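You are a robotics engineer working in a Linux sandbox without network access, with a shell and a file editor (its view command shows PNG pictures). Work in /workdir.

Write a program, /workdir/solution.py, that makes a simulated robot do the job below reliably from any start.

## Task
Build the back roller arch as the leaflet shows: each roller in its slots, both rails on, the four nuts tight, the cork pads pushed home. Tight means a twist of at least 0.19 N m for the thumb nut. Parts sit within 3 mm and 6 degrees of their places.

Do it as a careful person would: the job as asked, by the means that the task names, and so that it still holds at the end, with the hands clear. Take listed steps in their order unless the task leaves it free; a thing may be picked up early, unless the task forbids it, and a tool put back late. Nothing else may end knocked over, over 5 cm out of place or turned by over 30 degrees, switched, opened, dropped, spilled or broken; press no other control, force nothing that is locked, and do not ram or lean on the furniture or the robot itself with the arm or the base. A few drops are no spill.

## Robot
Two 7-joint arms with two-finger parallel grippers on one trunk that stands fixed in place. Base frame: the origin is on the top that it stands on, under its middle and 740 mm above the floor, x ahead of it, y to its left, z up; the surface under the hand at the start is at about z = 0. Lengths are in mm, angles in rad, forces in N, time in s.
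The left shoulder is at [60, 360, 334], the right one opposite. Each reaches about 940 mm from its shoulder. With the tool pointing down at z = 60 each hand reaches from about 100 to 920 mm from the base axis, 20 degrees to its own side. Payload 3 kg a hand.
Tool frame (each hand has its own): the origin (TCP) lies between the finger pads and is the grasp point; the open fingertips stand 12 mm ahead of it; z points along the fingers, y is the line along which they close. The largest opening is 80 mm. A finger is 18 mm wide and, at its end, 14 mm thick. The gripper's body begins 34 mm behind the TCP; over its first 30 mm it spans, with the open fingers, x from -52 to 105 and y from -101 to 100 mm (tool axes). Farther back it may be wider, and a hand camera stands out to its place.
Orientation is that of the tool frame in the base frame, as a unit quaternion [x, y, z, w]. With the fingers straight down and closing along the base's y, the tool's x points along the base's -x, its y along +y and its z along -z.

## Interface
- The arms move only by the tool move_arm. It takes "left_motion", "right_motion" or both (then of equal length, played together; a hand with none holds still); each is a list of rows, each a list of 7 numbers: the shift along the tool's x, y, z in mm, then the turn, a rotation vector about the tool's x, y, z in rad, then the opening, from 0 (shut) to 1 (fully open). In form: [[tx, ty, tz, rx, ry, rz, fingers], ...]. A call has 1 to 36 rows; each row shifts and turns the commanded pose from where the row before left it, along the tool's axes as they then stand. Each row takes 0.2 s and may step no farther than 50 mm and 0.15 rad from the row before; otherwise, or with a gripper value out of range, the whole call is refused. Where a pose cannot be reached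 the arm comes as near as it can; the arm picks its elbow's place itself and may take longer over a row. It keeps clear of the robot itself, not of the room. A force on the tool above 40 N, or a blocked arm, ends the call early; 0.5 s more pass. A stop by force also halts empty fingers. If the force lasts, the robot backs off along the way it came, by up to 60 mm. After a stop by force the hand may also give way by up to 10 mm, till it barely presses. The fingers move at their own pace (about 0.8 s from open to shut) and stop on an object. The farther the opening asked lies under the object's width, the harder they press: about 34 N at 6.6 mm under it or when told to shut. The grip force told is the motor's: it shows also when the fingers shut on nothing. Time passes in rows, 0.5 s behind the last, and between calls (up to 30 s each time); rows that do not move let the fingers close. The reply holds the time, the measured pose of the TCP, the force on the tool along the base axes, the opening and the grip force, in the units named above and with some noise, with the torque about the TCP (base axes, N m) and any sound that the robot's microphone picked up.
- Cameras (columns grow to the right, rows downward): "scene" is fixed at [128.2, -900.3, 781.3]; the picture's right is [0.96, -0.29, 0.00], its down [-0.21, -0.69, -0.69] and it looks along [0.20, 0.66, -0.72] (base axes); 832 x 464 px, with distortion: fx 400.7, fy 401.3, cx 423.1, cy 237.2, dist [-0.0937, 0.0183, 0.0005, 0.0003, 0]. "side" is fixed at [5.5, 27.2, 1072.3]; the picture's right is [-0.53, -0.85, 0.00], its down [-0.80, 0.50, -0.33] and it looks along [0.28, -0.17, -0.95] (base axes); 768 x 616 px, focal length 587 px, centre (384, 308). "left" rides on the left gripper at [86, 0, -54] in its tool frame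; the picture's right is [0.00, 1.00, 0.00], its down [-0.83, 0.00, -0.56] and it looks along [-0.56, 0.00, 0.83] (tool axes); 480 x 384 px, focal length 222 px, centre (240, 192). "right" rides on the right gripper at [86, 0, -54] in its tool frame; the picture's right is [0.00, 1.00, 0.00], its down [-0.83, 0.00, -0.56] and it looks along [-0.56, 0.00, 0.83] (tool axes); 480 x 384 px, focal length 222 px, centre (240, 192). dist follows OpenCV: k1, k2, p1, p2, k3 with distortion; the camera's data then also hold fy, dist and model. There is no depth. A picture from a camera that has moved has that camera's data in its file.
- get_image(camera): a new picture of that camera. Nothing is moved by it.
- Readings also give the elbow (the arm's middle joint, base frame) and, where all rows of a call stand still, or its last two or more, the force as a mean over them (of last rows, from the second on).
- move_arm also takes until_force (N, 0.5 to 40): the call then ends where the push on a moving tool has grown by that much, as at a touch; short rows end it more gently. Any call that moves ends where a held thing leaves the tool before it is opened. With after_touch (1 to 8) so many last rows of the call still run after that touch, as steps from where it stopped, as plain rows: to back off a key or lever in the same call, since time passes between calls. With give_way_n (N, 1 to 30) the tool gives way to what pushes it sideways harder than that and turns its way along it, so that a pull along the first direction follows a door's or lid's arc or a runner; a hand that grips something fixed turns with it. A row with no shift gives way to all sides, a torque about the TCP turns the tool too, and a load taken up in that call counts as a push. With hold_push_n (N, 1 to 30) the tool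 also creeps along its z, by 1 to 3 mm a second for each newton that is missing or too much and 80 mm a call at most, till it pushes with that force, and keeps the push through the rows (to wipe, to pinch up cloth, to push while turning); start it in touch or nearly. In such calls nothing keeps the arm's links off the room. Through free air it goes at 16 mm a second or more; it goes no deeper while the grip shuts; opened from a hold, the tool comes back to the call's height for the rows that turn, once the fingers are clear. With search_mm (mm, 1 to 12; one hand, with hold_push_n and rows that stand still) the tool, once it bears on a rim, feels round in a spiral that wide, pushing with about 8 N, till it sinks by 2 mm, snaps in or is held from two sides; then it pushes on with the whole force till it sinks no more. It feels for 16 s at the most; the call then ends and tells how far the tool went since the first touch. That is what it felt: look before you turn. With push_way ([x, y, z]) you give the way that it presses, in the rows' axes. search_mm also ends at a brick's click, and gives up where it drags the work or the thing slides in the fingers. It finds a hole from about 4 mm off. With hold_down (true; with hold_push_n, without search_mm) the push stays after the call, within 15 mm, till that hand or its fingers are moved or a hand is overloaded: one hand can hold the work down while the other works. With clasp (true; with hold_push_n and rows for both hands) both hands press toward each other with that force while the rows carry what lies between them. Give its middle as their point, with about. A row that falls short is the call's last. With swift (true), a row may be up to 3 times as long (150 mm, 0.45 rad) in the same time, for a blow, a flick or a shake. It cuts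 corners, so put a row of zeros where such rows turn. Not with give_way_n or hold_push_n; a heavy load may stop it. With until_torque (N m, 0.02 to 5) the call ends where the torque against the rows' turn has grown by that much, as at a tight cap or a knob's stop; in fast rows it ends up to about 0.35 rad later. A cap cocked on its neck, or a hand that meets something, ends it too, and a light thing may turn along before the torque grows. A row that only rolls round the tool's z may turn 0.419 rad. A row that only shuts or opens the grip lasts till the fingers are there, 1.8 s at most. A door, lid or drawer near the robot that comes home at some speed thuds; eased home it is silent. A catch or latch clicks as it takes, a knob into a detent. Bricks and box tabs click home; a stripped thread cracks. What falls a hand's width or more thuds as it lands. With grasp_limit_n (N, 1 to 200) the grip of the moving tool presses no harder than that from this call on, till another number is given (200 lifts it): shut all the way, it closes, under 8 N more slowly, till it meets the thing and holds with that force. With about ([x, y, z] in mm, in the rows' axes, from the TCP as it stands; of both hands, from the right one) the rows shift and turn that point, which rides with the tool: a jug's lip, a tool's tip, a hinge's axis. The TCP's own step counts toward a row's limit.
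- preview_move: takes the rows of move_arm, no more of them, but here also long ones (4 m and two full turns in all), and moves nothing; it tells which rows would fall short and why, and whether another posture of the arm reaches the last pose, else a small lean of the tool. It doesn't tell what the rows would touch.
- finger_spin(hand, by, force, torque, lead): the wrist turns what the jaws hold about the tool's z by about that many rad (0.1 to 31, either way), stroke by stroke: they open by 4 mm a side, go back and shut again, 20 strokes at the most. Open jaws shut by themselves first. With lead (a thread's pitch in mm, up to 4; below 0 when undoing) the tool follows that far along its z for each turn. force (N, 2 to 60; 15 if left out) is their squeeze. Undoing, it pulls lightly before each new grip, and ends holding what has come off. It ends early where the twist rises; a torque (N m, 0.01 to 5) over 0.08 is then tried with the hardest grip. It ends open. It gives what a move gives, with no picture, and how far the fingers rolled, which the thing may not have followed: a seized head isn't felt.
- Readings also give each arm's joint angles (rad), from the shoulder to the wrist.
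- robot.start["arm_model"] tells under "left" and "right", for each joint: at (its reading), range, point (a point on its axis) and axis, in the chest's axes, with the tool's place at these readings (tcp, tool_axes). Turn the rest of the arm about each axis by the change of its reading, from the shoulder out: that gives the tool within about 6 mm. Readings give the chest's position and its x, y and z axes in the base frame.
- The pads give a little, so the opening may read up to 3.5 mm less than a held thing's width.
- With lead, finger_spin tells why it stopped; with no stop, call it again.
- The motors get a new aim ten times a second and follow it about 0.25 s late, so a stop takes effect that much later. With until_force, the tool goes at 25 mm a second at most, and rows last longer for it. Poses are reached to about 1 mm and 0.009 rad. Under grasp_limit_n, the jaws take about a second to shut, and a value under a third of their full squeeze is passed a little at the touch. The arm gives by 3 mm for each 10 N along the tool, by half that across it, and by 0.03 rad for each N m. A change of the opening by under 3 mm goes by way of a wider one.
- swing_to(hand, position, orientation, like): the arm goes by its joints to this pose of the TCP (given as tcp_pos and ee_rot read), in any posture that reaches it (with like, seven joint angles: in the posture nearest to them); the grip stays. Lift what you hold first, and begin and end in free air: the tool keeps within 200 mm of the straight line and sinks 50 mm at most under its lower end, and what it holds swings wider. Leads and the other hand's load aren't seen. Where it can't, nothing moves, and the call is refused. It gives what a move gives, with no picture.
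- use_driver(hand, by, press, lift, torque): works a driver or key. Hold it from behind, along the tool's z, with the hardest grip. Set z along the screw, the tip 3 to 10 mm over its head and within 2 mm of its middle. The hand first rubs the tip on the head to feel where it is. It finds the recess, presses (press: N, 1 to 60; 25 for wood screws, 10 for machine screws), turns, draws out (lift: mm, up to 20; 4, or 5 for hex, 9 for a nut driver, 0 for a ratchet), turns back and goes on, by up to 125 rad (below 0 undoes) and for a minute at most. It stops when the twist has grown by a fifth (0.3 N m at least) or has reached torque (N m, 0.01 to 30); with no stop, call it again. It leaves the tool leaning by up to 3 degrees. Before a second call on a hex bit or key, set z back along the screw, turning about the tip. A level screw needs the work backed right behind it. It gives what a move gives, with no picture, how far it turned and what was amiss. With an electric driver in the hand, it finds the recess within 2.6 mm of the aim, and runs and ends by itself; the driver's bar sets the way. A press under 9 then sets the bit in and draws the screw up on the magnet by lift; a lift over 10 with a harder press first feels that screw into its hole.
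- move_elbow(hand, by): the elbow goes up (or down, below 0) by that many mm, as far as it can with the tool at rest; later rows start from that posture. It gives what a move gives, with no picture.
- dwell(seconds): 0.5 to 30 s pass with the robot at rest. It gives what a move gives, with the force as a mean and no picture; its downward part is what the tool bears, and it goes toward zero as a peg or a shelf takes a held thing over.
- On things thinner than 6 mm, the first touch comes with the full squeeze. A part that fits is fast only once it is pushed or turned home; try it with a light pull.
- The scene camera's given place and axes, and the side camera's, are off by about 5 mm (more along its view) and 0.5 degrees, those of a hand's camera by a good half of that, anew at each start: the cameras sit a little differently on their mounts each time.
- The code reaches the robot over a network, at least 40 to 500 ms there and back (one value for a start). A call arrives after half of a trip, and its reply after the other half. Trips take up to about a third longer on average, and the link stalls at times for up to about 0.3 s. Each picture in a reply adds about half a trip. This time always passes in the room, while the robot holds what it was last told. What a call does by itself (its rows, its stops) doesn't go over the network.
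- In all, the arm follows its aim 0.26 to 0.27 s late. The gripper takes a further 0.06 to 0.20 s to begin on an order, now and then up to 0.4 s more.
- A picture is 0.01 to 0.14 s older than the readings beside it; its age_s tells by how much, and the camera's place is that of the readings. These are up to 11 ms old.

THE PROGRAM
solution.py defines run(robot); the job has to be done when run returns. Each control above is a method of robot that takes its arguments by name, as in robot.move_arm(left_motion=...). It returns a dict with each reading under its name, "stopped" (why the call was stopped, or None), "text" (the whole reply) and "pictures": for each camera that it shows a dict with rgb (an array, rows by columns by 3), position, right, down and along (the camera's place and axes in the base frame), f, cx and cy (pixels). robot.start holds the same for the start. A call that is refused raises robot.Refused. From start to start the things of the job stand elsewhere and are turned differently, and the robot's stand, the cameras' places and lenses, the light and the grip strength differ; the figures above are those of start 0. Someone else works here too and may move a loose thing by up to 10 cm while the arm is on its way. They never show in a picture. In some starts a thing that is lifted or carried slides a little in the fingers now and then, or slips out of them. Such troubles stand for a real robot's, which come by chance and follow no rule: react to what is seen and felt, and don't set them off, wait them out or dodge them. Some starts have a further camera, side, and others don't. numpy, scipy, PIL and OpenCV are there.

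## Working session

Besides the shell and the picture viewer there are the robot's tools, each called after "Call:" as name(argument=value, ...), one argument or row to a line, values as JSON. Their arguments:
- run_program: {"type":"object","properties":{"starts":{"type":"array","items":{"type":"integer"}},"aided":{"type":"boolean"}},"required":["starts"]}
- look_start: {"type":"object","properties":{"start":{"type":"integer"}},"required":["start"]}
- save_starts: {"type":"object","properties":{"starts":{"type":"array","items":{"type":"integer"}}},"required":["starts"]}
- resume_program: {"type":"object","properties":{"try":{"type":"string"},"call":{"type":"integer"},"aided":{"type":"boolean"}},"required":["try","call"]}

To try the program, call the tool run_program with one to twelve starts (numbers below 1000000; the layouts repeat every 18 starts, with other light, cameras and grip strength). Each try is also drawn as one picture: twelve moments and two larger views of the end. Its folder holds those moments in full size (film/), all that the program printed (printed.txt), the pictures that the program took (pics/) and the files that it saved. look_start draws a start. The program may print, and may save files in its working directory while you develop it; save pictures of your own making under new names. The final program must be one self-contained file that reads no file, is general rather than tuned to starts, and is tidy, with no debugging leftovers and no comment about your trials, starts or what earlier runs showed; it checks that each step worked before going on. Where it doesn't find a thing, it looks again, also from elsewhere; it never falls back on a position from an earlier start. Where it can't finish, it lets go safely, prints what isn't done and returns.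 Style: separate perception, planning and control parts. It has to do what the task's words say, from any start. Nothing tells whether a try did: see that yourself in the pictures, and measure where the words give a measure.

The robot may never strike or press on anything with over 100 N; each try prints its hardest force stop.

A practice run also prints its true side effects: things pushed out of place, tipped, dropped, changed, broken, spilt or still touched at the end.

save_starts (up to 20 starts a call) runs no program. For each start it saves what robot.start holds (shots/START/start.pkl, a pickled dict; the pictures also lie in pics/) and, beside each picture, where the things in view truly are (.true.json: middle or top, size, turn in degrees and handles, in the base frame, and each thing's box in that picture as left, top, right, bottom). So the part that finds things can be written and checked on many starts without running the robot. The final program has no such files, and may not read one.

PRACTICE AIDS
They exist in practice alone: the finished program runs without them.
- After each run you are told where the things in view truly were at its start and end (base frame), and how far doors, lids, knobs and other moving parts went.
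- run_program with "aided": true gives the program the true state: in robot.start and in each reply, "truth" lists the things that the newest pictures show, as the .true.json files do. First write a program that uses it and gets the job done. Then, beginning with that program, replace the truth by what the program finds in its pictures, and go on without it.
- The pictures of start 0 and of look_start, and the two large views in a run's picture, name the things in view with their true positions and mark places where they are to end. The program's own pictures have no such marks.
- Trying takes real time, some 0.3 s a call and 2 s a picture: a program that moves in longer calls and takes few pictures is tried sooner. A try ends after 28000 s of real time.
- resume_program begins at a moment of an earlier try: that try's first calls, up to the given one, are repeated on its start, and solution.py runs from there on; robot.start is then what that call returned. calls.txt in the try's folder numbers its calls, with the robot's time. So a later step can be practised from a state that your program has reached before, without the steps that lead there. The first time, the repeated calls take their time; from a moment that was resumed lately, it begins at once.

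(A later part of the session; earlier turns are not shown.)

```bash
cd /workdir && sed -n 95,400p src/40_perception.py
```

```text
    def cover(self, bodies):
        return self.paint(self.robot_cover, [apply(body.pose, piece) for body in [self.hand, *bodies]
                                             for piece in body.kind.pieces])

    def sees(self, points, bodies):
        """Which points are in the picture and hidden neither by the robot nor by the bodies."""
        pixels = np.round(self.project(points)).astype(int)
        seen = np.all((pixels > 2) & (pixels < np.array(self.image.shape[1::-1]) - 3), axis=1)
        seen[seen] = points[seen, 2] > self.robot_cover[pixels[seen, 1], pixels[seen, 0]]
        seen[seen] = ~self.hand.hides(points[seen], self.eye, grown=0.8)
        for body in bodies:
            seen[seen] = ~body.hides(points[seen], self.eye)
        return seen

    def edge_offsets(self, pixels, normals, reach):
        """How far along each normal the likeliest edge lies, in pixels, and how strong it is."""
        step = 0.25 if reach < 5 else 0.5
        offsets = np.arange(-reach - 2, reach + 2.01, step)
        profiles = 0
        for aside in (-0.8, 0, 0.8):
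            at = (pixels + aside * normals[:, ::-1] * (1, -1))[:, None] + offsets[:, None] * normals[:, None]
            profiles += cv2.remap(self.image, np.float32(at), None, cv2.INTER_LINEAR, borderMode=cv2.BORDER_REPLICATE)
        slopes = length(ndimage.gaussian_filter1d(profiles / 3, 0.6 / step, axis=1, order=1)) / step
        before, here, after, offsets = slopes[:, :-2], slopes[:, 1:-1], slopes[:, 2:], offsets[1:-1]
        peaks = (here >= before) & (here > after) & (np.abs(offsets) <= reach)
        best = np.arange(len(pixels)), np.argmax(peaks * np.sqrt(here) * np.exp(-(offsets / reach) ** 2), axis=1)
        fine = 0.5 * (before - after)[best] / np.minimum((before + after - 2 * here)[best], -1e-6)
        return offsets[best[1]] + step * np.clip(fine, -1, 1), (peaks * here)[best]


# ======================================================================================
# Perception: measuring a thing by its edges
# ======================================================================================

# How far a thing may be from its guess: mm along x, y, z, then degrees about them.
ON_TABLE = (30, 30, 0.02, 0.01, 0.01, 20)
LEVEL = (30, 30, 5, 0.05, 0.05, 20)
ANYHOW = (10, 10, 10, 20, 20, 20)
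ON_SEAT = (1.5, 1.5, 6, 3, 3, 1.5)
IN_HAND = (6, 0.4, 4, 0.5, 8, 0.4)
NUT_IN_HAND = (0.2, 0.4, 4, 0.5, 8, 0.4)
RAIL_IN_HAND = (0.4, 0.5, 4, 1, 8, 0.3)
RAIL_WATCHED = (6, 0.5, 4, 3, 8, 0.3)
Match = namedtuple('Match', 'points gradients offsets weights')
Fit = namedtuple('Fit', 'body share support colour spread')


def outline(body, view, others):
    """Indices of the body's edge points that show as edges in the view."""
    points, _, normals_a, normals_b = body.kind.edges
    rays = apply(inverse(body.pose), view.eye) - points
    front_a, front_b = dot(rays, normals_a) > 0, dot(rays, normals_b) > 0
    some = np.flatnonzero((front_a != front_b) | (front_a & front_b & (dot(normals_a, normals_b) < 0.6)))
    return some[view.sees(apply(body.pose, points[some]), [body, *others])]


def match_edges(body, view, some, reach):
    """For some edge points of a body: how many pixels off they are, and how that changes as they move."""
    camera = view.pose
    points = apply(body.pose, body.kind.edges.points[some])
    local = apply(inverse(camera), points)
    tangents = body.kind.edges.tangents[some] @ (camera[:3, :3].T @ body.pose[:3, :3]).T
    flat = local[:, :2] / local[:, 2:]
    along = (tangents[:, :2] - flat * tangents[:, 2:]) * view.focal / local[:, 2:]
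    normals = unit(along[:, ::-1] * (1, -1))
    offsets, strengths = view.edge_offsets(view.project(points), normals, reach)
    gradients = np.c_[normals, -dot(normals, flat)] * view.focal / local[:, 2:] @ camera[:3, :3].T
    scale = np.minimum(1, 1.5 / length(gradients))
    return Match(points, gradients * scale[:, None], offsets * scale, np.clip((strengths - 3) / 9, 0, 1))


def twist_rows(match, about):
    """How the offsets answer to a small shift and turn along the axes of a pose."""
    moments = np.cross(match.points - about[:3, 3], match.gradients) * np.pi / 180
    return np.hstack([match.gradients @ about[:3, :3], moments @ about[:3, :3]])


def twisted(twist):
    return shift(*twist[:3]) @ turn(*twist[3:])


def robust_step(rows, offsets, weights, reach, so_far, leeway):
    """The change of the unknowns that best explains the offsets, outliers aside."""
    step, stiffness = np.zeros(len(so_far)), 1 / np.square(leeway)
    for tolerance in np.linspace(reach / 1.5, max(0.3, reach / 5), 5):
        trusted = rows.T * (weights / (1 + ((offsets - rows @ step) / tolerance) ** 2) ** 2)
        step = np.linalg.solve(trusted @ rows + np.diag(stiffness), trusted @ offsets - stiffness * so_far)
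    return step


def colour_share(body, colour, views, others):
    """How much of the body's visible surface has a colour; None if hardly any of it is in view."""
    points, normals = body.kind.skin
    some = thinned(points, body.kind.radius / 8)
    points, normals = apply(body.pose, points[some]), normals[some] @ body.pose[:3, :3].T
    shares = []
    for view in views:
        facing = points[(angle(normals, view.eye - points) < 60) & (normals[:, 2] > 0.3)]
        columns, rows = np.round(view.project(facing[view.sees(facing, [body, *others])])).astype(int).T
        shares.extend(view.colours[colour][rows, columns])
    return np.mean(shares) if len(shares) >= 5 else None


def fit(kind, guess, views, others, leeway=ON_TABLE, about=None, reach=5.0):
    """Moves a thing from a guess until its edges lie on those in the pictures.

    The leeway counts in the axes of the pose given as about, or else in the base's, about the thing's middle.
    The share tells how many of its edges were found; the support is the same for the direction of movement where
    that is least; the spread is how far its farthest point could be off, in mm.
    """
    body, so_far = Body(kind, guess), np.zeros(6)
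    about = pose(body.middle) if about is None else about
    for count, span in enumerate(np.geomspace(reach, 1.5, 4).tolist() + [1.5]):
        if count in (0, 2):
            shown = [(view, some) for view in views for some in [outline(body, view, others)] if len(some) > 4]
        if not shown:
            return Fit(Body(kind, guess), 0.0, 0.0, None, np.inf)
        match = Match(*map(np.concatenate, zip(*[match_edges(body, view, some, span) for view, some in shown])))
        rows = twist_rows(match, about)
        step = robust_step(rows, match.offsets, match.weights, span, so_far, leeway)
        so_far += step
        body.pose = about @ twisted(so_far) @ inverse(about) @ guess
    found = np.minimum(1, 3 * match.weights) * np.exp(-((match.offsets - rows @ step) / 0.7) ** 2)
    per_mm = np.repeat([1, 180 / np.pi / kind.radius], 3)
    rows, free = rows * per_mm, np.array(leeway) > 1
    sure, expected = (rows.T * found) @ rows, rows.T @ rows
    support = (sure.diagonal()[free] + 0.3) / (expected.diagonal()[free] + 0.3)
    sure += np.diag(np.square(per_mm / leeway))
    if kind.spin_axis is not None:
        spin = np.r_[0, 0, 0, body.pose[:3, kind.spin_axis] @ about[:3, :3]]
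        sure += 100 * np.outer(spin, spin)
    colour = colour_share(body, kind.colour, views, others)
    return Fit(body, found.mean(), support.min(), colour, np.linalg.eigvalsh(sure)[0] ** -0.5)


def calibrate(frame, views, others):
    """Corrects the cameras' mounts, and the frame's pose, until all views agree on the frame."""
    cameras = list(dict.fromkeys(view.camera for view in views))
    leeway = np.r_[ON_TABLE, np.tile((3, 3, 6, 0.4, 0.4, 0.4), len(cameras))]
    so_far = np.zeros(len(leeway))
    for count, reach in enumerate((11, 9, 7, 5, 4, 3, 2, 1.5, 1.5)):
        if count in (0, 5):
            shown = [(view, some) for view in views for some in [outline(frame, view, others)] if len(some) > 4]
        matches, blocks = [match_edges(frame, view, some, reach) for view, some in shown], []
        for (view, _), match in zip(shown, matches):
            blocks.append([twist_rows(match, frame.pose)]
                          + [-twist_rows(match, view.pose) * (camera is view.camera) for camera in cameras])
        match = Match(*map(np.concatenate, zip(*matches)))
        step = robust_step(np.block(blocks), match.offsets, match.weights, reach, so_far, leeway)
        so_far += step
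        frame.pose = frame.pose @ twisted(step[:6])
        for camera, twist in zip(cameras, step[6:].reshape(-1, 6)):
            camera.mount = camera.mount @ twisted(twist)


# ======================================================================================
# Perception: searching the table
# ======================================================================================

WHOLE_TABLE = ((-60, -1050), (780, 690))
CELL, LAYER = 3.0, 6.0
CERTAIN, SURE, LIKELY = 0.5, 0.35, 0.22


def area_around(point, reach):
    return np.clip([point[:2] - reach, point[:2] + reach], *WHOLE_TABLE)


class Sweep:
    """Level maps of an area at any height, each pieced together from what several views show there.

    Where a view shows one of the others it tells nothing, unless that is among those beneath and lower than the map.
    """

    def __init__(self, views, area, others, cell=CELL, beneath=()):
        self.origin, self.cell, self.layers = np.array(area[0], float), cell, {}
        self.size = np.maximum((np.array(area[1]) - self.origin) / cell, 1).astype(int)
        self.xs, self.ys = (np.float32(start + cell * np.arange(count)) for start, count in zip(self.origin, self.size))
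        self.views = [(view, view.cover([body for body in others if body not in beneath])) for view in views]
        self.stacked = bool(beneath)
        if self.stacked:
            self.views = [(view, np.where(cover < 0, view.cover(beneath), np.float32(1e4)))
                          for view, cover in self.views]

    def warps(self, colour, z):
        """For each view: the map of a colour, the map of the hidden heights, and each cell's depth in the view."""
        for view, cover in self.views:
            maps = cv2.warpPerspective(cv2.merge([view.colours[colour], cover]),
                                       view.from_plane((*self.origin, z), self.cell), self.size[::-1],
                                       flags=cv2.INTER_LINEAR | cv2.WARP_INVERSE_MAP, borderValue=(0, 1e4))
            a, b, c, d = np.float32(inverse(view.pose)[2])
            yield maps[..., 0], maps[..., 1], (a * self.xs + c * z + d)[:, None] + b * self.ys

    def layer(self, colour, z):
        """How surely each cell shows the colour in all views that see it."""
        if (colour, z) not in self.layers:
            total, weights = 0, 0
            for shown, cover, depth in self.warps(colour, z):
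                weight = ((cover < z * self.stacked) & (depth > 30)) * (200 / np.maximum(depth, 200)) ** 3
                total, weights = total + weight * shown, weights + weight
            self.layers[colour, z] = np.float32((total + 0.004) / (weights + 0.01)) ** 2
        return self.layers[colour, z]

    def guesses(self, kind, rest, count, rises=(0,)):
        """The poses at which the thing's top and its surroundings best match the maps, with their scores.

        There are so many at most for each of the rises, by which the thing may lie higher than its rest.
        """
        points, weights = template(kind, rest.pose)
        levels, border = np.round(points[:, 2] / LAYER), int(length(points[:, :2]).max() / self.cell) + 1
        layers = {level: np.dstack([np.pad(self.layer(kind.colour, level * LAYER + rise), border) for rise in rises])
                  for level in set(levels)}
        best = np.full((*self.size, len(rises)), -1, np.float32)
        best_yaw = np.zeros_like(best)
        for yaw in np.arange(-rest.span / 2, rest.span / 2, min(10, np.degrees(2 * self.cell / kind.radius))):
            cells = np.round(apply(turn(z=yaw), points)[:, :2] / self.cell).astype(int) + border
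            score = np.zeros_like(best)
            for (i, j), level, weight in zip(cells, levels, weights):
                cv2.scaleAdd(layers[level][i:i + self.size[0], j:j + self.size[1]], weight, score, score)
            best_yaw[score > best], best = yaw, np.maximum(best, score)
        peaks = np.argwhere((best == ndimage.maximum_filter(best, (13, 13, 1))) & (best > 0.12))
        peaks = sorted(map(tuple, peaks), key=lambda peak: -best[peak])
        return [(best[i, j, k], shift(self.xs[i], self.ys[j], rise) @ turn(z=best_yaw[i, j, k]) @ rest.pose)
                for k, rise in enumerate(rises) for i, j, _ in [peak for peak in peaks if peak[2] == k][:count]]


def template(kind, rest):
    """Points on the top of a lying thing, with positive weights, and just beside it, with negative ones."""
    points = apply(rest, kind.cloud)
    origin = points[:, :2].min(0) - 4.5 * kind.spacing
    cells = ((points[:, :2] - origin) / kind.spacing).astype(int)
    heights = np.full(cells.max(0) + 5, -1.0)
    np.maximum.at(heights, tuple(cells.T), points[:, 2])
    filled = ndimage.binary_closing(heights >= 0)
    nearest = ndimage.distance_transform_edt(heights < 0, return_distances=False, return_indices=True)
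    away = ndimage.distance_transform_edt(~filled)
    groups = []
    for region in (ndimage.binary_erosion(filled), (away > 1.1) & (away < 2.3)):
        group = np.c_[origin + (np.argwhere(region) + 0.5) * kind.spacing, heights[tuple(nearest)][region]]
        groups.append(spread_out(group[group[:, 2] < 130], 50))
    return np.vstack(groups), np.repeat([1 / len(groups[0]), -1 / len(groups[1])], list(map(len, groups)))


def overlap(a, b):
    """Whether two bodies would take up the same room."""
    apart = length(a.middle - b.middle)
    if apart > a.kind.radius + b.kind.radius:
        return False
    return (a.kind is b.kind and apart < 8) or np.mean(b.gaps(apply(a.pose, a.kind.skin.points[::5])) < -1) > 0.04


def nearest_views(views, point, count=5):
    """The nearest views that have the point well in the picture."""
    showing = [view for view in views if angle(view.pose[:3, 2], point - view.eye) < 55]
    return sorted(showing, key=lambda view: length(point - view.eye))[:count]


def agreement(found):
    """How well a fit's edges match, to choose between poses of a thing that is known to be there."""
    return np.sqrt(found.share * found.support)


def quality(found):
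    """How sure it is that the thing is there."""
    return found.support * (0.7 if found.colour is None else min(1.0, found.colour / 0.6))


def fit_lying(kind, guess, views, others):
    """Fits a thing that lies on the table. A roller may lie in a rack, and its ridges can be taken for each other."""
    if kind not in ROLLERS:
        return fit(kind, guess, views, others)
    found = max((fit(kind, shift(z=z) @ guess, views, others, LEVEL) for z in (0, RACK_RISE)), key=quality)
    rise = found.body.pose[2, 3] - guess[2, 3]
    settled = shift(z=min((-rise, RACK_RISE - rise), key=abs) if rise < RACK_RISE + 4 else 0) @ found.body.pose
    slips = (0, -RIDGE_PITCH, RIDGE_PITCH) if kind is RIDGED else (0,)
    return max((fit(kind, settled @ shift(x), views, others) for x in slips), key=quality)


def search(kind, views, others, count, area):
    """The upright things of a kind that the views show in an area, apart from those known, the surest first."""
    fits = []
    for score, guess in Sweep(views, area, others).guesses(kind, kind.rest, count + 4):
        found = fit_lying(kind, guess, nearest_views(views, guess[:3, 3]), others)
        note('   cand', found.body, 'score', score, 'sup', found.support, 'col', found.colour, 'spr', found.spread)  # dev
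        fits.append((score + 2 * quality(found), found))
    accepted = []
    for merit, found in sorted(fits, key=lambda pair: -pair[0]):
        if (merit > 1.1 and found.colour and quality(found) > SURE and found.spread < 2
                and not any(overlap(found.body, other) for other in [*others, *accepted])):
            accepted.append(found.body)
            found.body.merit = quality(found), found  # dev
    return accepted


def is_borne(body, others, slack):
    """Whether a body lies on the table or on one of the others."""
    points = apply(body.pose, body.kind.sparse)
    return points[:, 2].min() < slack or any(
        length(body.middle - other.middle) < body.kind.radius + other.kind.radius and other.gaps(points).min() < slack
        for other in others)


def stray_guesses(kind, views, others, area, step, count):
    """Each way up in which a fallen part may lie, with scored poses for it, the best first.
```

```bash
cd /workdir && sed -n 400,690p src/40_perception.py; sed -n 280,330p src/55_grips.py
```

```text
    It may lie on the table or on other things, level or aslant; heights are tried at this step.
    """
    sweep = Sweep(views, area, others, np.clip(kind.radius / 12, CELL, 2 * CELL),
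                  [other for other in others if other.kind.colour != kind.colour])
    slopes = np.arange(0, min(70, 0.75 * kind.radius) if kind is not NUT else 1, step) / kind.radius
    for roll in kind.rolls + kind.leans:
        guesses = []
        for tilt in both_ways(*np.degrees(np.arcsin(slopes))):
            rest = Rest(kind.lying(turn(y=tilt) @ turn(x=roll)), 360 if roll % 180 else kind.rest.span)
            guesses += sweep.guesses(kind, rest, count, range(0, 90, step))
        yield roll, sorted([(score, guess) for score, guess in guesses if is_borne(Body(kind, guess), others, step)],
                           key=lambda pair: -pair[0])


def fit_stray(kind, views, others, spot):
    """The best fit of a part that lies near a spot in any way, or None."""
    def merit(found):
        possible = (found.colour and found.body.cloud[:, 2].min() > -4 and is_borne(found.body, others, RACK_RISE + 1.5)
                    and not any(overlap(found.body, other) for other in others))
        return found.support * found.colour if possible else 0

    def best_fits(guesses, reach):
        fits = [fit(kind, guess, views, others, ANYHOW, reach=reach) for guess in guesses]
        return sorted(filter(merit, fits), key=merit, reverse=True)

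    starts = []
    for roll, guesses in stray_guesses(kind, views, others, area_around(spot, 40 + kind.radius / 2), 12, 1):
        yaws = range(0, 360, 45 if kind is NUT else 180) if roll % 180 and kind is not RAIL else (0,)
        for _, guess in guesses[:max(2, 8 // len(yaws))]:
            middle = Body(kind, guess).middle
            starts += [shift(*middle) @ turn(z=yaw) @ shift(*-middle) @ guess for yaw in yaws]
    about = shift(*kind.middle)
    nudges = [about @ turn(x=roll) @ inverse(about) for roll in ((0,) if kind in ROLLERS else both_ways(0, 25))]
    nudges += [shift(x) for x in both_ways(RIDGE_PITCH) if kind is not NUT]
    rough = [kind.levelled(found.body.pose) for found in best_fits(starts, 9)[:4]]
    fits = best_fits([place @ nudge for place in rough for nudge in nudges], 6)
    for found in fits[:4]: note('   cand', found.body, 'sup', found.support, 'col', found.colour, 'spr', found.spread)  # dev
    if not fits:
        return None
    place = fits[0].body.pose = kind.levelled(fits[0].body.pose)
    on_table = fit(kind, kind.settled(place), views, others)
    apart = length(apply(kind.settled(place), kind.corners) - apply(place, kind.corners)).max()
    return on_table if apart < 3 or merit(on_table) > 0.85 * merit(fits[0]) else fits[0]


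# ======================================================================================
# Perception: the whole scene
# ======================================================================================

def broad(cells, width):
    """Those of the marked cells that lie in patches at least so many cells wide."""
    return ndimage.binary_opening(cells, np.ones((width, width)))


class Room:
    """The table top and whatever stands on it that has no model: a map of heights, carved by the views.

    Beyond the table's far edge there is taken to be a wall, from which a sill may jut out.
    """
    CELL, TALL, SILL = 6.0, 700.0, 28.0

    def __init__(self, views, bodies):
        sweep = Sweep(views, WHOLE_TABLE, bodies, self.CELL)
        x, y = np.meshgrid(sweep.xs, sweep.ys, indexing='ij')
        self.grid, ground = np.dstack([x, y]), sweep.layer('table', 0)
        taken = np.zeros(ground.shape, bool)
        for body in bodies:
            taken[self.cells(body.cloud)] = True
        taken = ndimage.binary_dilation(taken, iterations=2)
        labels = ndimage.label(broad(ground > 0.5, 5))[0]
        sizes = np.bincount(labels[labels > 0], minlength=1)
        table = sizes[labels] > sizes.max() / 5
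        nearest, farthest = x.min(0, where=table, initial=1e4), x.max(0, where=table, initial=0)
        self.beyond = x > np.percentile(farthest[farthest > farthest.max() - 70], 20)
        self.on_table = ((x > np.percentile(nearest, 20) + 20) & ~self.beyond
                         & (y > np.median(y.min(1, where=table, initial=0)) + 20))
        strange = ((ground < 0.08) | ((ground < 0.25) & (x > 500))) & self.on_table & ~taken
        bulky = broad(ndimage.binary_closing(broad(strange, 3), iterations=3) | strange, 5)
        self.heights = np.maximum(self.carve(sweep, bulky, table), 15 * broad(strange, 2))
        self.heights[self.beyond] = self.TALL
        self.bare = ndimage.binary_erosion(((ground > 0.4) | taken) & self.on_table, iterations=2)

    def cells(self, points):
        cells = np.round((points[..., :2] - self.grid[0, 0]) / self.CELL).astype(int)
        return tuple(np.moveaxis(np.clip(cells, 0, np.array(self.grid.shape[:2]) - 1), -1, 0))

    def carve(self, sweep, standing, table):
        """Each cell's column rises until a view sees the table or a known thing through it."""
        heights = np.zeros(standing.shape)
        for z in (20, 40, 60, 80, 100, 130, 170):
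            heights[standing] = z
            for (view, _), (shown, cover, depth) in zip(sweep.views, sweep.warps('table', z)):
                below = view.eye[:2] + (self.grid - view.eye[:2]) * view.eye[2] / max(view.eye[2] - z, 1)
                through = (depth > 30) & (cover < min(z, 90)) & ((cover > 0) | (shown > 0.9) & table[self.cells(below)])
                standing = standing & ~broad(through, 3)
        heights[standing] = np.clip(lid(self.grid[standing, 0]), 200, self.TALL)
        return ndimage.grey_closing(heights, 7) * (heights > 0)

    def explain(self, body):
        """Takes a body that was found later off the map."""
        taken = np.zeros(self.heights.shape, bool)
        taken[self.cells(body.cloud)] = True
        self.heights[ndimage.binary_dilation(taken, iterations=3) & (self.heights < 70)] = 0
        vars(self).pop('cloud', None)

    def is_on_table(self, points):
        return self.on_table[self.cells(points)].all()

    def is_free(self, points):
        return not self.heights[self.cells(points)].any()

    def is_bare(self, points):
        return self.bare[self.cells(points)].all()

    @cached_property
    def cloud(self):
        """Points on the tops and sides of the map's things. Those that are tall may overhang a little."""
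        low = (self.heights > 0) & (self.heights < self.TALL)
        points = [np.c_[self.grid[low], self.heights[low]]]
        for z in (*range(6, 130, 8), *range(130, int(self.TALL), 20)):
            solid = (self.heights > z) | ndimage.maximum_filter(low & (self.heights > z), 5 if z > 40 else 1)
            faces = solid & ~ndimage.minimum_filter(solid, 3)
            jutting = self.grid[faces & self.beyond & (z > 90)] - (self.SILL, 0)
            points += [np.c_[wall, np.full(len(wall), z)] for wall in (self.grid[faces], jutting)]
        return np.vstack(points)


def lid(x):
    """How high anything is taken to stand at most, so far ahead of the robot."""
    return np.interp(x, (440, 660, 680), (100, 400, 900))


def unseen_room():
    """The lid as a cloud of points, to keep above until the table has been seen."""
    grid = np.mgrid[-100:900:20, -1100:900:20].reshape(2, -1).T
    return np.c_[grid, lid(grid[:, 0])]


class Scene:
    """What is known of the table and of the things on it."""
    COUNTS = {LEAFLET: 1, RAIL: 2, BALL: 2, SMOOTH: 2, RACKS[0]: 1, RACKS[1]: 1, PAD: 2, RIDGED: 3, NUT: 4}

    def __init__(self):
        self.cameras = {side: Camera() for side in SIDES}
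        self.bodies, self.lost, self.false_traces, self.frame, self.room = [], [], [], None, None

    def others(self, *bodies):
        return [body for body in self.bodies if body not in bodies]

    def loose(self, kind):
        return [body for body in self.bodies if body.kind is kind and body.seat is None]

    def lies_on_frame(self, body):
        return np.all(np.abs(apply(inverse(self.frame.pose), body.middle)[:2]) < FRAME.corners.max(0)[:2])

    def free_seats(self, kind):
        return [seat for seat in STEPS[kind] if not any(body.seat is seat for body in self.bodies)]

    def next_kind(self):
        """The kind of part that the leaflet has next; None once all are built in."""
        return next((kind for kind in STEPS if self.free_seats(kind)), None)

    def missing(self, kind):
        return self.COUNTS[kind] - sum(body.kind is kind for body in self.bodies)

    def clouds(self, *without):
        return [self.room.cloud if self.room else unseen_room()] + [body.cloud for body in self.others(*without)]

    def move_frame(self, place):
        self.frame.pose = place
        for body in self.bodies:
            if body.seat is not None:
                body.pose = place @ body.seat

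    def spot_frame(self, views):
        """Finds the frame roughly, by its colour alone; True if it is there."""
        for score, guess in Sweep(views, WHOLE_TABLE, []).guesses(FRAME, FRAME.rest, 1):
            if score > 0.4:
                self.frame = Body(FRAME, guess)
                self.bodies = [self.frame]
                return True
        return False

    def add(self, body):
        self.bodies.append(body)
        self.room.explain(body)

    def add_upright(self, kind, views, area=WHOLE_TABLE):
        """Adds the missing things of a kind that stand on the table the right way up."""
        for body in search(kind, views, self.bodies, self.missing(kind), area):
            if self.missing(kind) and self.room.is_on_table(body.middle):
                note('found', body, body.merit[0], body.merit[1].spread, versus(body, views))  # dev
                self.add(body)

    def traces(self, kind, views, area):
        """A few points at which a missing part may lie, the likeliest first."""
        ranked, spots = [], []
        for score, guess in sum(dict(stray_guesses(kind, views, self.bodies, area, 24, 6)).values(), []):
            spot = Body(kind, guess).middle
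            if self.room.is_on_table(spot):
                ranked.append((score - 0.25 * sum(length(spot - old) < 50 for old in self.false_traces), spot))
        for score, spot in sorted(ranked, key=lambda pair: -pair[0]):
            if score > 0.1 and all(length((spot - other)[:2]) > 40 + kind.radius / 2 for other in spots):
                if len(spots) < 2: note('  trace', kind.name, spot, score)  # dev
                spots.append(spot)
        return spots[:2]

    def add_stray(self, kind, views, spot):
        """Adds a part that lies near a spot in any way; False if there is none. Clutter may look like one."""
        found = fit_stray(kind, views, self.bodies, spot)
        if found: note('stray', found.body, 'tilt', angle(found.body.pose[:3, 2], UP), 'q%.2f' % quality(found), 's%.1f' % found.spread, versus(found.body, views))  # dev
        if found and found.spread < 2 and quality(found) > (SURE if self.room.is_bare(found.body.middle) else CERTAIN):
            self.add(found.body)
            return True
        self.false_traces.append(spot)
        return False

    def map_all(self, views):
        """Finds the table, the things on it, and what is left over then.

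        It searches twice, since the things found first explain what hides the others.
        """
        self.room = Room(views, self.bodies)
        for kind in filter(self.missing, 2 * list(self.COUNTS)):
            self.add_upright(kind, views)
        self.room = Room(views, self.bodies)

    def lose(self, body):
        """Notes that a body has to be searched for around its last place."""
        if body in self.bodies:
            note('lost', body)  # dev
            self.lost.append(body)
            self.bodies = [self.frame, *self.others(self.frame, body)]
            self.move_frame(self.frame.pose)

    def notice_gaps(self, view, *without):
        """Loses the things in whose place the view shows the bare table."""
        for body in self.others(self.frame, *without):
            if body.seat is None and body.kind is not LEAFLET and length(body.middle - view.eye) < 400:
                if (colour_share(body, 'table', [view], self.others(body)) or 0) > 0.6:
                    self.lose(body)

    def check(self, bodies, views):
        """Measures again those of these lying things that the views show, and loses any that aren't there."""
        for body in bodies:
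            near = nearest_views(views, body.middle)
            if body.seat is None and near and (not self.remeasure(body, near) or any(
                    other.kind is body.kind and overlap(body, other) for other in self.others(body))):
                self.lose(body)

    def remeasure(self, body, views, leeway=ON_TABLE, about=None, nudges=()):
        """Corrects a body's pose; False if the views don't show it there. Nudges are twists to further guesses."""
        found = fit(body.kind, body.pose, views, self.others(body), leeway, about, reach=7)
        if nudges and agreement(found) < 0.72:
            guesses = [about @ twisted(nudge) @ inverse(about) @ body.pose for nudge in nudges]
            nudged = max((fit(body.kind, guess, views, self.others(body), leeway, about, reach=7) for guess in guesses),
                         key=agreement)
            note('  nudged', agreement(found), agreement(nudged))  # dev
            if agreement(nudged) > agreement(found) + 0.08 and nudged.share > 0.5 and quality(nudged) > SURE:
                found = nudged
        note('  fit', found.body, 'moved', difference(body.pose, found.body.pose), 'sh', found.share, 'sup', found.support, 'col', found.colour, 'spr', found.spread, versus(found.body, views))  # dev
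        as_expected = np.all(np.less(difference(body.pose, found.body.pose), (2.5, 2.5)))
        if quality(found) < (LIKELY if as_expected else SURE):
            return False
        body.pose = found.body.pose
        self.move_frame(self.frame.pose)
        return True

    def find_frame_again(self, views):
        """Finds the frame near its last place, with all that is built into it; True if it is there."""
        old, standing = self.frame.pose, [body for body in self.others(self.frame) if body.seat is None]
        built_in = [apply(body.seat, piece)
                    for body in self.others(self.frame, *standing) for piece in body.kind.pieces]
        whole = Kind('arch', 'any part', FRAME.pieces + built_in)
        sweep = Sweep(views, area_around(old[:3, 3], 380), [])
        guesses = [guess @ turn(z=yaw + 180 * (difference(old, guess)[1] > 90))
                   for _, guess in sweep.guesses(whole, whole.rest, 3) for yaw in (0, -4, 4)]
        found = max((fit(whole, guess, views, standing, reach=9) for guess in [old, *guesses]), key=quality)
        note('  frame again', found.body, found.support, found.colour)  # dev
        if quality(found) > SURE:
            self.move_frame(found.body.pose)
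        return self.remeasure(self.frame, views)
            costs += ((length(spots - self.arms[side].shoulder[:2]) - 500) / 170) ** 4
        tried = []
        for spot in spots[np.argsort(costs)]:
            if len(tried) < 40 and all(length(spot - other) > 55 for other in tried):
                tried.append(spot)
                for yaw in range(0, rest.span, 30):
                    place = shift(*spot) @ turn(z=yaw) @ rest.pose
                    if (room.is_bare(apply(place, kind.sparse))
                            and all(self.room_around(shift(z=up) @ place) > 20 for up in (0, 35, 70, 105))):
                        yield place

    def staging(self, side, grip, keep_free=None):
        """The best transfer, once the part is in this grip, to a place from which it can go on, or None.

        The place is to lie well away from the points in keep_free.
        """
        seaters = [seating[0] for either in SIDES for other in self.handling.grips[:4]
                   if (seating := self.seating(either, other))]
        found = []
        for place in self.free_places({side, cheapest(seaters).side if seaters else side}, self.body.kind.rest):
            if keep_free is not None and cKDTree(keep_free).query(apply(place, self.body.kind.sparse))[0].min() < 130:
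                continue
            put = self.hold(side, shift(z=3) @ place, grip)
            onward = put and (self.direct(place) if self.seats else put)
            if onward:
                found.append(Transfer(5 + put.cost + onward.cost, self.body, None, put, None, place))
            if len(found) >= 6:
                break
        return cheapest(found)

    def aside(self, keep_free=None):
        """The best transfer from where the part lies to another place on the table, or None."""
        picks = list(itertools.islice(self.picks(self.body.pose, self.handling.grips), 4))
        grip, pick = min(picks, key=lambda pair: pair[0].cost + pair[1].cost, default=(None, None))
        move = pick and self.staging(pick.side, grip, keep_free)
        return move and move._replace(cost=move.cost + grip.cost + pick.cost, pick=pick)

    def meeting(self, side, tool, other_joints=PARKED):
        """An arm's postures at a tool pose in the air and drawn back from it, clear of the other arm, or None."""
        if min(self.obstacles.hand_gap(tool, WIDEST), hand_floor(tool, WIDEST)) < FAR:
            return None
        planner = ArmPlanner(self.arms[side], READY, self.obstacles, self.arms[OTHER[side]], other_joints)
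        back = planner.posture(tool @ shift(z=-STAND_OFF), pull=0.1)
        there = back and self.arm_planner(side).posture(tool, back[0], within=0.7, pull=3)
        if not there:
            return None
        cost = max(back[1], planner.strain(there[0])) + 60 / planner.arm_gaps(back[0][None])[0] - 2
        return Meeting(cost + self.mistrust(side, tool), side, tool, there[0], back[0])

    def takers(self, side, grip):
        """The other hand's best grips that are a quarter turn nearer to the part's top and leave room for this one."""
```

```bash
cd /workdir && cat dev/t52.py dev/t50.py dev/t53.py; cat dev/lg.sh dev/ev.sh
```

```text
from lib import *
import os
from lib import _TK
# offline stray fits: t52.py kind run:call ...
K=KIND[sys.argv[1]]
for a in sys.argv[2:]:
    run,c=a.split(':');c=int(c)
    lines=[l for l in open(glob.glob(f'../runs/{run}/log.txt')[0]) if ' trace ' in l and int(l.split()[1][1:])<=c]
    last=int(lines[-1].split()[1][1:]);spots=[np.array(l.split('[')[1].split(']')[0].split(),float) for l in lines if int(l.split()[1][1:])==last]
    S,V,arms=views_of(run,last-6,c,c+1)
    ts=[t for v in V for t in v.truth or [] if t['name']==_TK.get(K.name,K.name)]
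    t=min(ts,key=lambda t:length(spots[0]-t['centre'])-t.get('tilt',0))
    S.bodies=[b for b in S.bodies if b.kind is not K or b.seat is not None or any(length(b.middle-u['centre'])<3 and length(np.subtract(u['centre'],t['centre']))>3 for u in ts)]
    VERBOSE[0]=bool(os.environ.get('V'));t0=time.time()
    f=fit_stray(K,V[-5:],S.bodies,spots[0])
    pr(a,spots[0].round(),t['centre'],len(V),f and (f.body,'tilt',angle(f.body.pose[:3,2],UP),'q',quality(f),f.support,f.colour,versus(f.body,V)),time.time()-t0)
from lib import *
run,call,name=sys.argv[1],int(sys.argv[2]),sys.argv[3]
S=scene_at(run,call);arms=loadscene(0)[1];F={s:[] for s in SIDES};K=KIND[name]
cv2.imwrite("../tmp/m%s.png"%os.environ.get("N",""),topview(S,0.4,[b.cloud for b in S.loose(K)]))
for b in S.loose(K):
    P=PartPlanner(S,arms,F,b,S.free_seats(K));pr(b,P.room_around(b.pose))
    for n,f in (('direct',lambda:P.direct(b.pose)),('aside',P.aside),('rescue',lambda:P.rescue(b.pose)),('shove',P.shove)):
        t=time.time();p=f();pr('  ',n,p and p.cost,time.time()-t)
from lib import *
# re-plan the saved hard cases
def show(p):
    if p is None: return 'None'
    return '%s %s %.0f'%(type(p).__name__,p.body.kind.name,p.cost)+(' way %s'%p.way.round() if isinstance(p,Shove) else '')
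for a in sys.argv[1:]:
    if ':' in a:
        run,c,name=a.split(':');S=scene_at(run,int(c));arms=loadscene(0)[1];K=[k for k in STEPS if name in k.name][0]
        for k in ROLLERS if "028" in run else ():
            for b,seat in zip(S.loose(k),S.free_seats(k)): b.seat=seat
        S.move_frame(S.frame.pose)
    else:
        i,L,name=pickle.load(open(a,'rb'));S,arms=loadscene(i);S.bodies=[];K=KIND[name]
        for n,p,s in L:
            b=Body(KIND[n],p);S.bodies.append(b)
            if s is not None: b.seat=[q for q in STEPS[b.kind] if np.allclose(q,s)][0]
        S.frame=S.bodies[0]
    t0=time.time();p=plan_move(S,arms,{s:[] for s in SIDES},K);print(a.split('/')[-1],show(p),'%.0fs'%(time.time()-t0),flush=True)
#!/bin/bash
# lg.sh run from to [m]: merged log between call numbers
d=$(ls -d /workdir/runs/$1); ( grep -v "${X:- cand }" $d/log.txt; [ -n "$4" ] && sed 's/ [0-9.]*s\( \|$\)/ /; s/the commanded pose.*//; s/stopped in row/STOP/; s/the force on the tool//; s/, /,/g' $d/moves.txt ) | awk -v a=$2 -v b=$3 '{n=substr($2,2)+0; if(n>=a&&n<=b) print n, ($3~/^(move_|swing|finge)/?0:1), $0}' | sort -s -n -k1,1 -k2,2 | cut -d' ' -f4- | sed 's/ roller//; s/thumb //; s/cork //; s/ -\?0.0 -\?0.0>/>/g; s/  */ /g; s/Transfer //; s/ col [0-9.]* spr/ s/; s/ yaw -\?0.[0-4] tilt 0//; s/moved //' | cut -c1-${W:-170} | uniq
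#!/bin/bash
for d in /workdir/runs/$1; do echo "== $(basename $d)"; grep -E "DROP|SETBACK|stray|PLAN|${2:-Traceback}" $d/log.txt | cut -d' ' -f2- | sed -E 's/ roller//; s/thumb //; s/cork //; s/ -?0.0 -?0.0>/>/g; s/  */ /g; s/Transfer //; s/(<|[0-9] |\|)(-?[0-9]+)\.[0-9]+/\1\2/g; s/(<|[0-9] |\|)(-?[0-9]+)\.[0-9]+([ |>])/\1\2\3/g; s/ slipped.*/ slipped/' | awk '{k=$0; sub(/^#[0-9]+/,"",k); if(k!=p) print; p=k}' | cut -c1-${W:-130}; done
```

```bash
cd /workdir/dev && sed -n 1,169p ../src/20_parts.py | sed -n 1,175p; cat pics.py; ./lg.sh "035_start175" 725 752 m
```

```text
# ======================================================================================
# Models: the things of the job
# ======================================================================================

Rest = namedtuple('Rest', 'pose span')


class Kind(Shape):
    """One sort of thing, with x along its length and z upwards.

    Its span is the range of headings that need to be told apart. After a fall it is turned about x:
    by one of its rolls on the bare table, or by about one of its leans against something.
    """

    def __init__(self, name, colour, pieces, rest=np.eye(4), span=180, rolls=(0,), leans=(), spin_axis=None,
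                 spacing=3.0):
        super().__init__(pieces, spacing)
        self.name, self.colour, self.rest = name, colour, Rest(rest, span)
        self.rolls, self.leans, self.spin_axis = rolls, leans, spin_axis
        self.middle = (self.corners.min(0) + self.corners.max(0)) / 2
        self.radius = length(self.corners - self.middle).max()

    def lying(self, place):
        """The pose with the same rotation in which the thing touches the table, its middle over the origin."""
        return shift(*-apply(place, self.middle)[:2], -apply(place, self.corners)[:, 2].min()) @ place

    def levelled(self, place):
        """The same pose; a round thing is spun so that one of its other axes lies level."""
        if self.spin_axis is None:
            return place
        axis = place[:3, self.spin_axis]
        across = unit(np.cross(UP + (1e-6, 0, 0), axis))
        return pose(place[:3, 3], np.roll([axis, across, np.cross(axis, across)], self.spin_axis, axis=0).T)

    def settled(self, place):
        """The nearest pose in which the thing lies on the bare table."""
        place = self.levelled(place)
        roll = min(both_ways(*self.rolls), key=lambda roll: angle(turn(x=roll)[2, :3], place[2, :3]))
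        return shift(*apply(place, self.middle)[:2]) @ turn(z=heading(place)) @ self.lying(turn(x=roll))


class Body:
    """A thing where it is believed to be. Once it is built in, its seat is its pose on the frame."""

    def __init__(self, kind, place):
        self.kind, self.pose, self.seat = kind, place, None

    @property
    def middle(self):
        return apply(self.pose, self.kind.middle)

    @property
    def cloud(self):
        return apply(self.pose, self.kind.cloud)

    @property
    def has_fallen(self):
        """Whether it lies otherwise than upright on the table."""
        return self.kind not in ROLLERS and (self.pose[2, 2] < 0.99 or self.pose[2, 3] > 2)

    def gaps(self, points):
        return self.kind.gaps(apply(inverse(self.pose), points))

    def hides(self, points, eye, grown=-0.1):
        local = inverse(self.pose)
        return self.kind.hides(apply(local, points), apply(local, eye), grown)


SLOT_PITCH, ARCH_END, PLATE_END_TOP, BAR_TOP, STUD_TOP = 40, 145, 30, 26, 50
STUD_X, STUD_Y, PEG_X, RAIL_THICKNESS, NUT_HEIGHT = 166, 66, 167, 7, 15
RIDGE_PITCH, RACK_RISE = 8.42, 6


def arch(x):
    """How high the arch rises over its flat ends."""
    return 45 * max(0.0, 1 - (x / ARCH_END) ** 2)


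def frame_pieces():
    def top(x):
        return PLATE_END_TOP - 0.3 + arch(x)

    plate, foot, slot = (57, 75), 2.3, 4.4
    quarter = [box((ARCH_END, 185), plate, (foot, top(185))),
               lathe([(29, 3), (STUD_TOP - 1.5, 3), (STUD_TOP, 2)], 16) + (STUD_X, STUD_Y, 0),
               lathe([(25, 3.5), (36, 3.5), (37, 2.5)], 16) + (PEG_X, 26, 0)]
    for a, b in ((k * SLOT_PITCH + slot, (k + 1) * SLOT_PITCH - slot) for k in range(4)):
        outline = [(a, foot), (a, top(a) - 3), (a + 1.7, top(a + 1.7))]
        if b < ARCH_END:
            outline += [((a + b) / 2, top((a + b) / 2)), (b - 1.7, top(b - 1.7)), (b, top(b) - 3), (b, foot)]
        else:
            outline += [(ARCH_END, top(ARCH_END)), (ARCH_END, foot)]
        quarter.append(prism(outline, plate))
    slots = [box((x - slot, x + slot), plate, (foot, top(x) - 10.7)) for x in SLOT_PITCH * np.arange(-3, 4)]
    bar = box((148, 184.6), (-57, 57), (4.3, BAR_TOP))
    return mirrored(mirrored(quarter, 0) + slots, 1) + mirrored([bar], 0)


def rail_pieces():
    xs = np.linspace(0, ARCH_END, 11)
    half = [prism([(x, arch(x) + z) for x in pair for z in (0, RAIL_THICKNESS)], (-9, 9))
            for pair in zip(xs, xs[1:])]
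    end = box((ARCH_END, 185), (-9, 9), (0, RAIL_THICKNESS))
    return mirrored(half + [end, hole(RAIL_THICKNESS) + (STUD_X, 0, 0)], 0)


def hole(depth):
    """A plug that barely stands out of two faces and so gives the rims of a screw hole as edges."""
    return lathe([(-0.05, 3.3), (depth + 0.05, 3.3)], 16)


def roller_pieces(drum_profiles):
    profiles = drum_profiles + [[(50, 4), (73, 4), (74, 3)], [(-1, 7), (20, 7)]]
    return mirrored([lathe(profile)[:, [2, 0, 1]] for profile in profiles], 0)


def pad_pieces():
    angles = np.linspace(0, np.pi, 13)
    across, high = np.sign(np.cos(angles)) * np.abs(np.cos(angles)) ** 0.6, np.abs(np.sin(angles)) ** 0.6
    corners = []
    for x, half_width, top in ((29, 17.1, 28.3), (40, 15.5, 27.7), (44, 12.8, 25.2), (45.8, 10.4, 21)):
        section = list(zip(half_width * across, 14.4 + (top - 14.4) * high)) + [(half_width, 0), (-half_width, 0)]
        corners += [(side * x, y, z) for y, z in section for side in (1, -1)]
    return [np.array(corners)]


def rack_pieces(slots):
    middles = (np.arange(slots) - (slots - 1) / 2) * 56
    cuts = [middles[0] - 20, *(middles[:, None] + (-5.5, 5.5)).ravel(), middles[-1] + 20]
    bar = [box(cuts[i:i + 2], (57, 75), (0, 20 if i % 2 else 30)) for i in range(len(cuts) - 1)]
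    return mirrored(bar, 1) + [box((-10, 10), (-57, 57), (0, 5))]


def roller_kind(name, colour, drum_profiles):
    return Kind(name, colour, roller_pieces(drum_profiles), rest=shift(z=18), spin_axis=0)


FRAME = Kind('frame', 'wood', frame_pieces())
RIDGED = roller_kind('ridged roller', 'wood', [[(x - 4.21, 14.8), (x - 0.7, 18), (x + 0.7, 18), (x + 4.21, 14.8)]
                                               for x in 35 + RIDGE_PITCH * np.arange(-2, 3)])
BALL = roller_kind('ball roller', 'teal', [[(35 + 22.9 * np.cos(a), 18.1 * np.sin(a))
                                            for a in np.linspace(0.2, np.pi - 0.2, 14)]])
SMOOTH = roller_kind('smooth roller', 'walnut', [[(14, 16), (16, 18.1), (54, 18.1), (56, 16)]])
ROLLERS = (RIDGED, BALL, SMOOTH)
RAIL = Kind('rail', 'walnut', rail_pieces(), rolls=(0, 90, 180), leans=(25, 55, 125, 155))
NUT = Kind('thumb nut', 'brass', [lathe([(5.3, 12.9), (13.5, 12.9), (NUT_HEIGHT, 12)], 32),
                                  lathe([(0, 8), (6, 8)], 16), hole(NUT_HEIGHT)],
           span=1, rolls=(0, 45, 90, 180), leans=(135,), spin_axis=2)
PAD = Kind('cork pad', 'wood', pad_pieces(), rolls=(0, 90, 180), leans=(45, 135))
RACKS = (Kind('long rack', 'wood', rack_pieces(4)), Kind('short rack', 'wood', rack_pieces(3)))
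LEAFLET = Kind('leaflet', 'paper', [apply(shift(z=5) @ turn(y=30), box((0, 2), (-210, 210), (0, 294)))],
               span=120, spacing=5.0)


AXLE_HEIGHTS = {0: 68.0, 40: 64.6, 80: 54.3, 120: 37.2}


def roller_seats(*xs):
    return [shift(x, 0, AXLE_HEIGHTS[abs(x)]) @ turn(z=90) for x in xs]


# The leaflet's steps in their order: the kind of part, and its poses on the frame.
STEPS = {RIDGED: roller_seats(0, -80, 80), BALL: roller_seats(-40, 40), SMOOTH: roller_seats(-120, 120),
         RAIL: [shift(0, y, PLATE_END_TOP) for y in (-STUD_Y, STUD_Y)],
         NUT: [shift(x, y, PLATE_END_TOP + RAIL_THICKNESS) for x in (-STUD_X, STUD_X) for y in (-STUD_Y, STUD_Y)],
         PAD: [shift(x, 0, BAR_TOP) @ turn(z=90) for x in (-PEG_X, PEG_X)]}
MIDDLE_SEAT = STEPS[RIDGED][0]

from lib import *
T=trace(sys.argv[1]);cs=[int(a) for a in sys.argv[2:]];sh=shots(T);ims=[];lab=[]
for c in cs:
    s,p,l,i=min(sh,key=lambda x:abs(x[3]-c));ims.append(p['rgb'][...,::-1].copy());lab.append(s[0]+str(i))
mont(ims,'/workdir/tmp/m.png',min(3,len(ims)) if len(ims)!=4 else 2,1.0 if len(ims)>2 else 1.4,lab)
#725 move_ l 1 <644.5 188.8 13.9|-16.8 0.1 0.2> F [0.7,-0.4,0.6] M [0.01,0.01,0.01] gap 33.2 
#726 move_ l 11 <644.7 188.5 64.5|-16.8 0.1 0.2> F [0.6,0.6,-1.0] M [0.0,0.02,-0.04] gap 31.5 
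#727 move_ l 1 <644.8 188.5 64.4|-16.8 0.1 0.2> F [-0.3,-0.3,0.0] M [0.01,-0.02,0.01] gap 31.5 
#728 swing l 0 <589.8 247.1 122.4|-16.8 0.1 0.2> F [0.3,0.5,-0.7] M [-0.01,0.0,0.03] gap 31.5 
#729 swing l 0 <370.4 175.7 156.0|-98.9 -12.5 -1.1> F [0.1,0.1,-0.2] M [0.03,0.01,0.02] gap 31.5 
#730 swing l 0 <328.8 57.8 144.4|179.7 0.2 -0.0> F [0.5,-0.6,1.0] M [-0.06,0.03,0.02] gap 31.5 
#731 move_ l 1 <328.8 57.9 144.2|179.0 0.2 -0.1> F [0.4,0.3,-0.5] M [-0.01,0.0,0.03] gap 31.5 
#732 nudged 0.28 0.57
#732 fit pad<324.1 57.9 122.9|178.9 -23.8 -0.3> [8.39 23.86] sh 0.54 sup 0.59 s 1.47 ERR [ 0.8 -0.3 7.9] yaw -0.1 tilt 4
#732 fit frame<325.0 -107.5 -0.0|89.0> [0.93 0.14] sh 0.80 sup 0.76 s 0.29 ERR [-1. 0.5 1.4]
#732 SETBACK the frame or the part in the fingers has shifted
#732 PLAN pad<324.1 57.9 122.9|178.9 -23.8 -0.3> left None -> aside <123.8 -148.0 24.4|30.2 23.9 0.3> 8.48
#733 swing l 0 <306.4 18.9 151.2|-143.0 2.5 -3.0> F [-0.5,-0.1,-0.4] M [-0.01,-0.01,0.0] gap 0.0 stopped (left hand): the held thing left the tool; 
#734 move_ l 3 <305.6 19.7 150.8|-143.0 2.5 -3.0> F [-0.3,0.2,1.0] M [-0.04,0.02,-0.02] gap 0.0 
#734 lost pad<302.7 17.5 129.8|-141.8 -21.4 -3.5>
#734 SETBACK a pad slipped out of the fingers
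#735 swing l 0 <319.7 27.6 184.0|-150.1 2.2 -0.1> F [0.7,0.1,0.1] M [-0.02,-0.01,0.05] gap 0.0 
#736 move_ l 1 <319.7 27.5 183.9|-150.0 2.2 -0.2> F [-1.3,0.5,-0.1] M [-0.01,-0.03,0.04] gap 0.0 
#738 swing l 0 <355.8 -8.0 175.4|-30.0 23.9 -0.1> F [0.4,-0.1,0.3] M [0.0,0.0,0.0] gap 0.0 
#739 move_ l 1 <355.7 -8.1 175.5|-30.1 23.9 -0.1> F [-0.1,-0.8,-0.1] M [0.03,0.0,0.0] gap 0.0 
#740 trace pad [311.71 48.88 65.98] 0.44
#740 trace pad [ 356.67 -175.94 105.09] 0.22
#741 swing l 0 <313.8 48.0 193.7|-29.8 -1.2 -0.1> F [-1.1,-0.1,-0.2] M [0.0,0.04,0.03] gap 0.0 
#742 move_ l 1 <313.9 47.9 193.7|-29.9 -1.1 0.0> F [1.1,0.1,0.0] M [-0.01,0.02,0.01] gap 0.0 
#744 swing l 0 <310.4 48.0 193.4|-149.9 -0.8 0.3> F [0.1,0.7,0.7] M [0.01,-0.01,0.03] gap 0.0 
#745 move_ l 1 <310.4 48.1 193.4|-149.7 -0.9 0.2> F [0.2,0.4,0.2] M [-0.02,-0.01,0.0] gap 0.0 
#747 swing l 0 <332.5 12.7 187.1|119.9 -21.2 0.2> F [0.9,-0.2,0.8] M [0.0,0.02,0.04] gap 0.0 
#748 move_ l 1 <332.5 12.8 186.9|120.0 -21.2 0.1> F [0.2,-0.1,0.6] M [-0.01,0.0,0.01] gap 0.0 
#749 stray pad<302.8 55.8 42.7|19.6 14.0 44.2> tilt 45.96 q0.59 s0.7 ERR [0.5 0.3 1.5] yaw -8.4 tilt 146
#749 SETBACK no way was found to fetch a pad
#750 swing l 0 <372.1 383.2 261.8|-119.8 14.0 0.1> F [1.1,-0.2,0.1] M [-0.01,0.0,0.03] gap 0.0 
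#751 move_ l 1 <372.1 383.2 261.7|-120.0 14.0 0.1> F [0.3,0.2,0.2] M [0.01,-0.01,-0.03] gap 0.0 
```

```bash
cd /workdir/dev && python3 pics.py 035_start175 732 743 746 749 && (V=1 python3 t52.py "cork pad" 035_start175:749; python3 t50.py 035_start175 750 "cork pad") 2>&1 | cut -c1-200
```

```text
   cand cork pad<302.8 55.8 42.7|19.6 14.0 44.2> sup 0.59 col 0.99 spr 0.71
   cand cork pad<302.9 55.8 42.6|19.6 14.0 44.0> sup 0.58 col 0.99 spr 0.73
   cand cork pad<307.6 43.1 44.5|19.4 14.8 -33.2> sup 0.45 col 1.00 spr 0.70
   cand cork pad<307.6 43.1 44.5|-160.6 -14.8 33.2> sup 0.45 col 0.99 spr 0.70
035_start175:749 [312.  49.  66.] [308.00 47.00 51.00] 5 [cork pad<302.8 55.8 42.7|19.6 14.0 44.2> tilt 45.97 q 0.59 0.59 0.99 ERR [0.4 0.3 1.5] yaw -8.4 tilt 146] 3.36
cork pad<510.7 124.5 -0.0|5.2 0.0 -0.0> 24.99
   direct None 0.34
   aside 17.64 0.18
   rescue 17.16 0.07
   shove 8.88 4.44
cork pad<302.8 55.8 42.7|19.6 14.0 44.2> 0.66
   direct None 0.57
   aside None 0.05
   rescue None 0.05
   shove None 0.09
```

View /workdir/tmp/m.png

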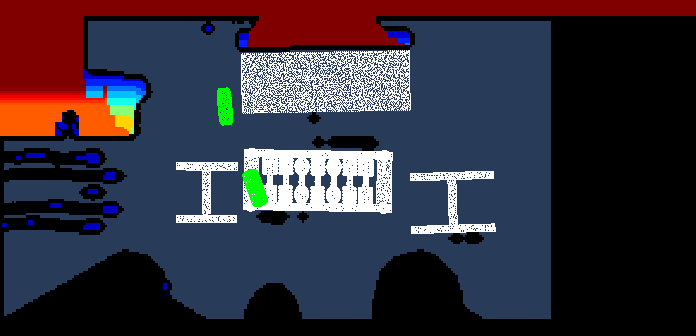

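```bash
cd /workdir/dev && python3 pics.py 035_start175 732 743 746 749
```

```text
(no output)
```

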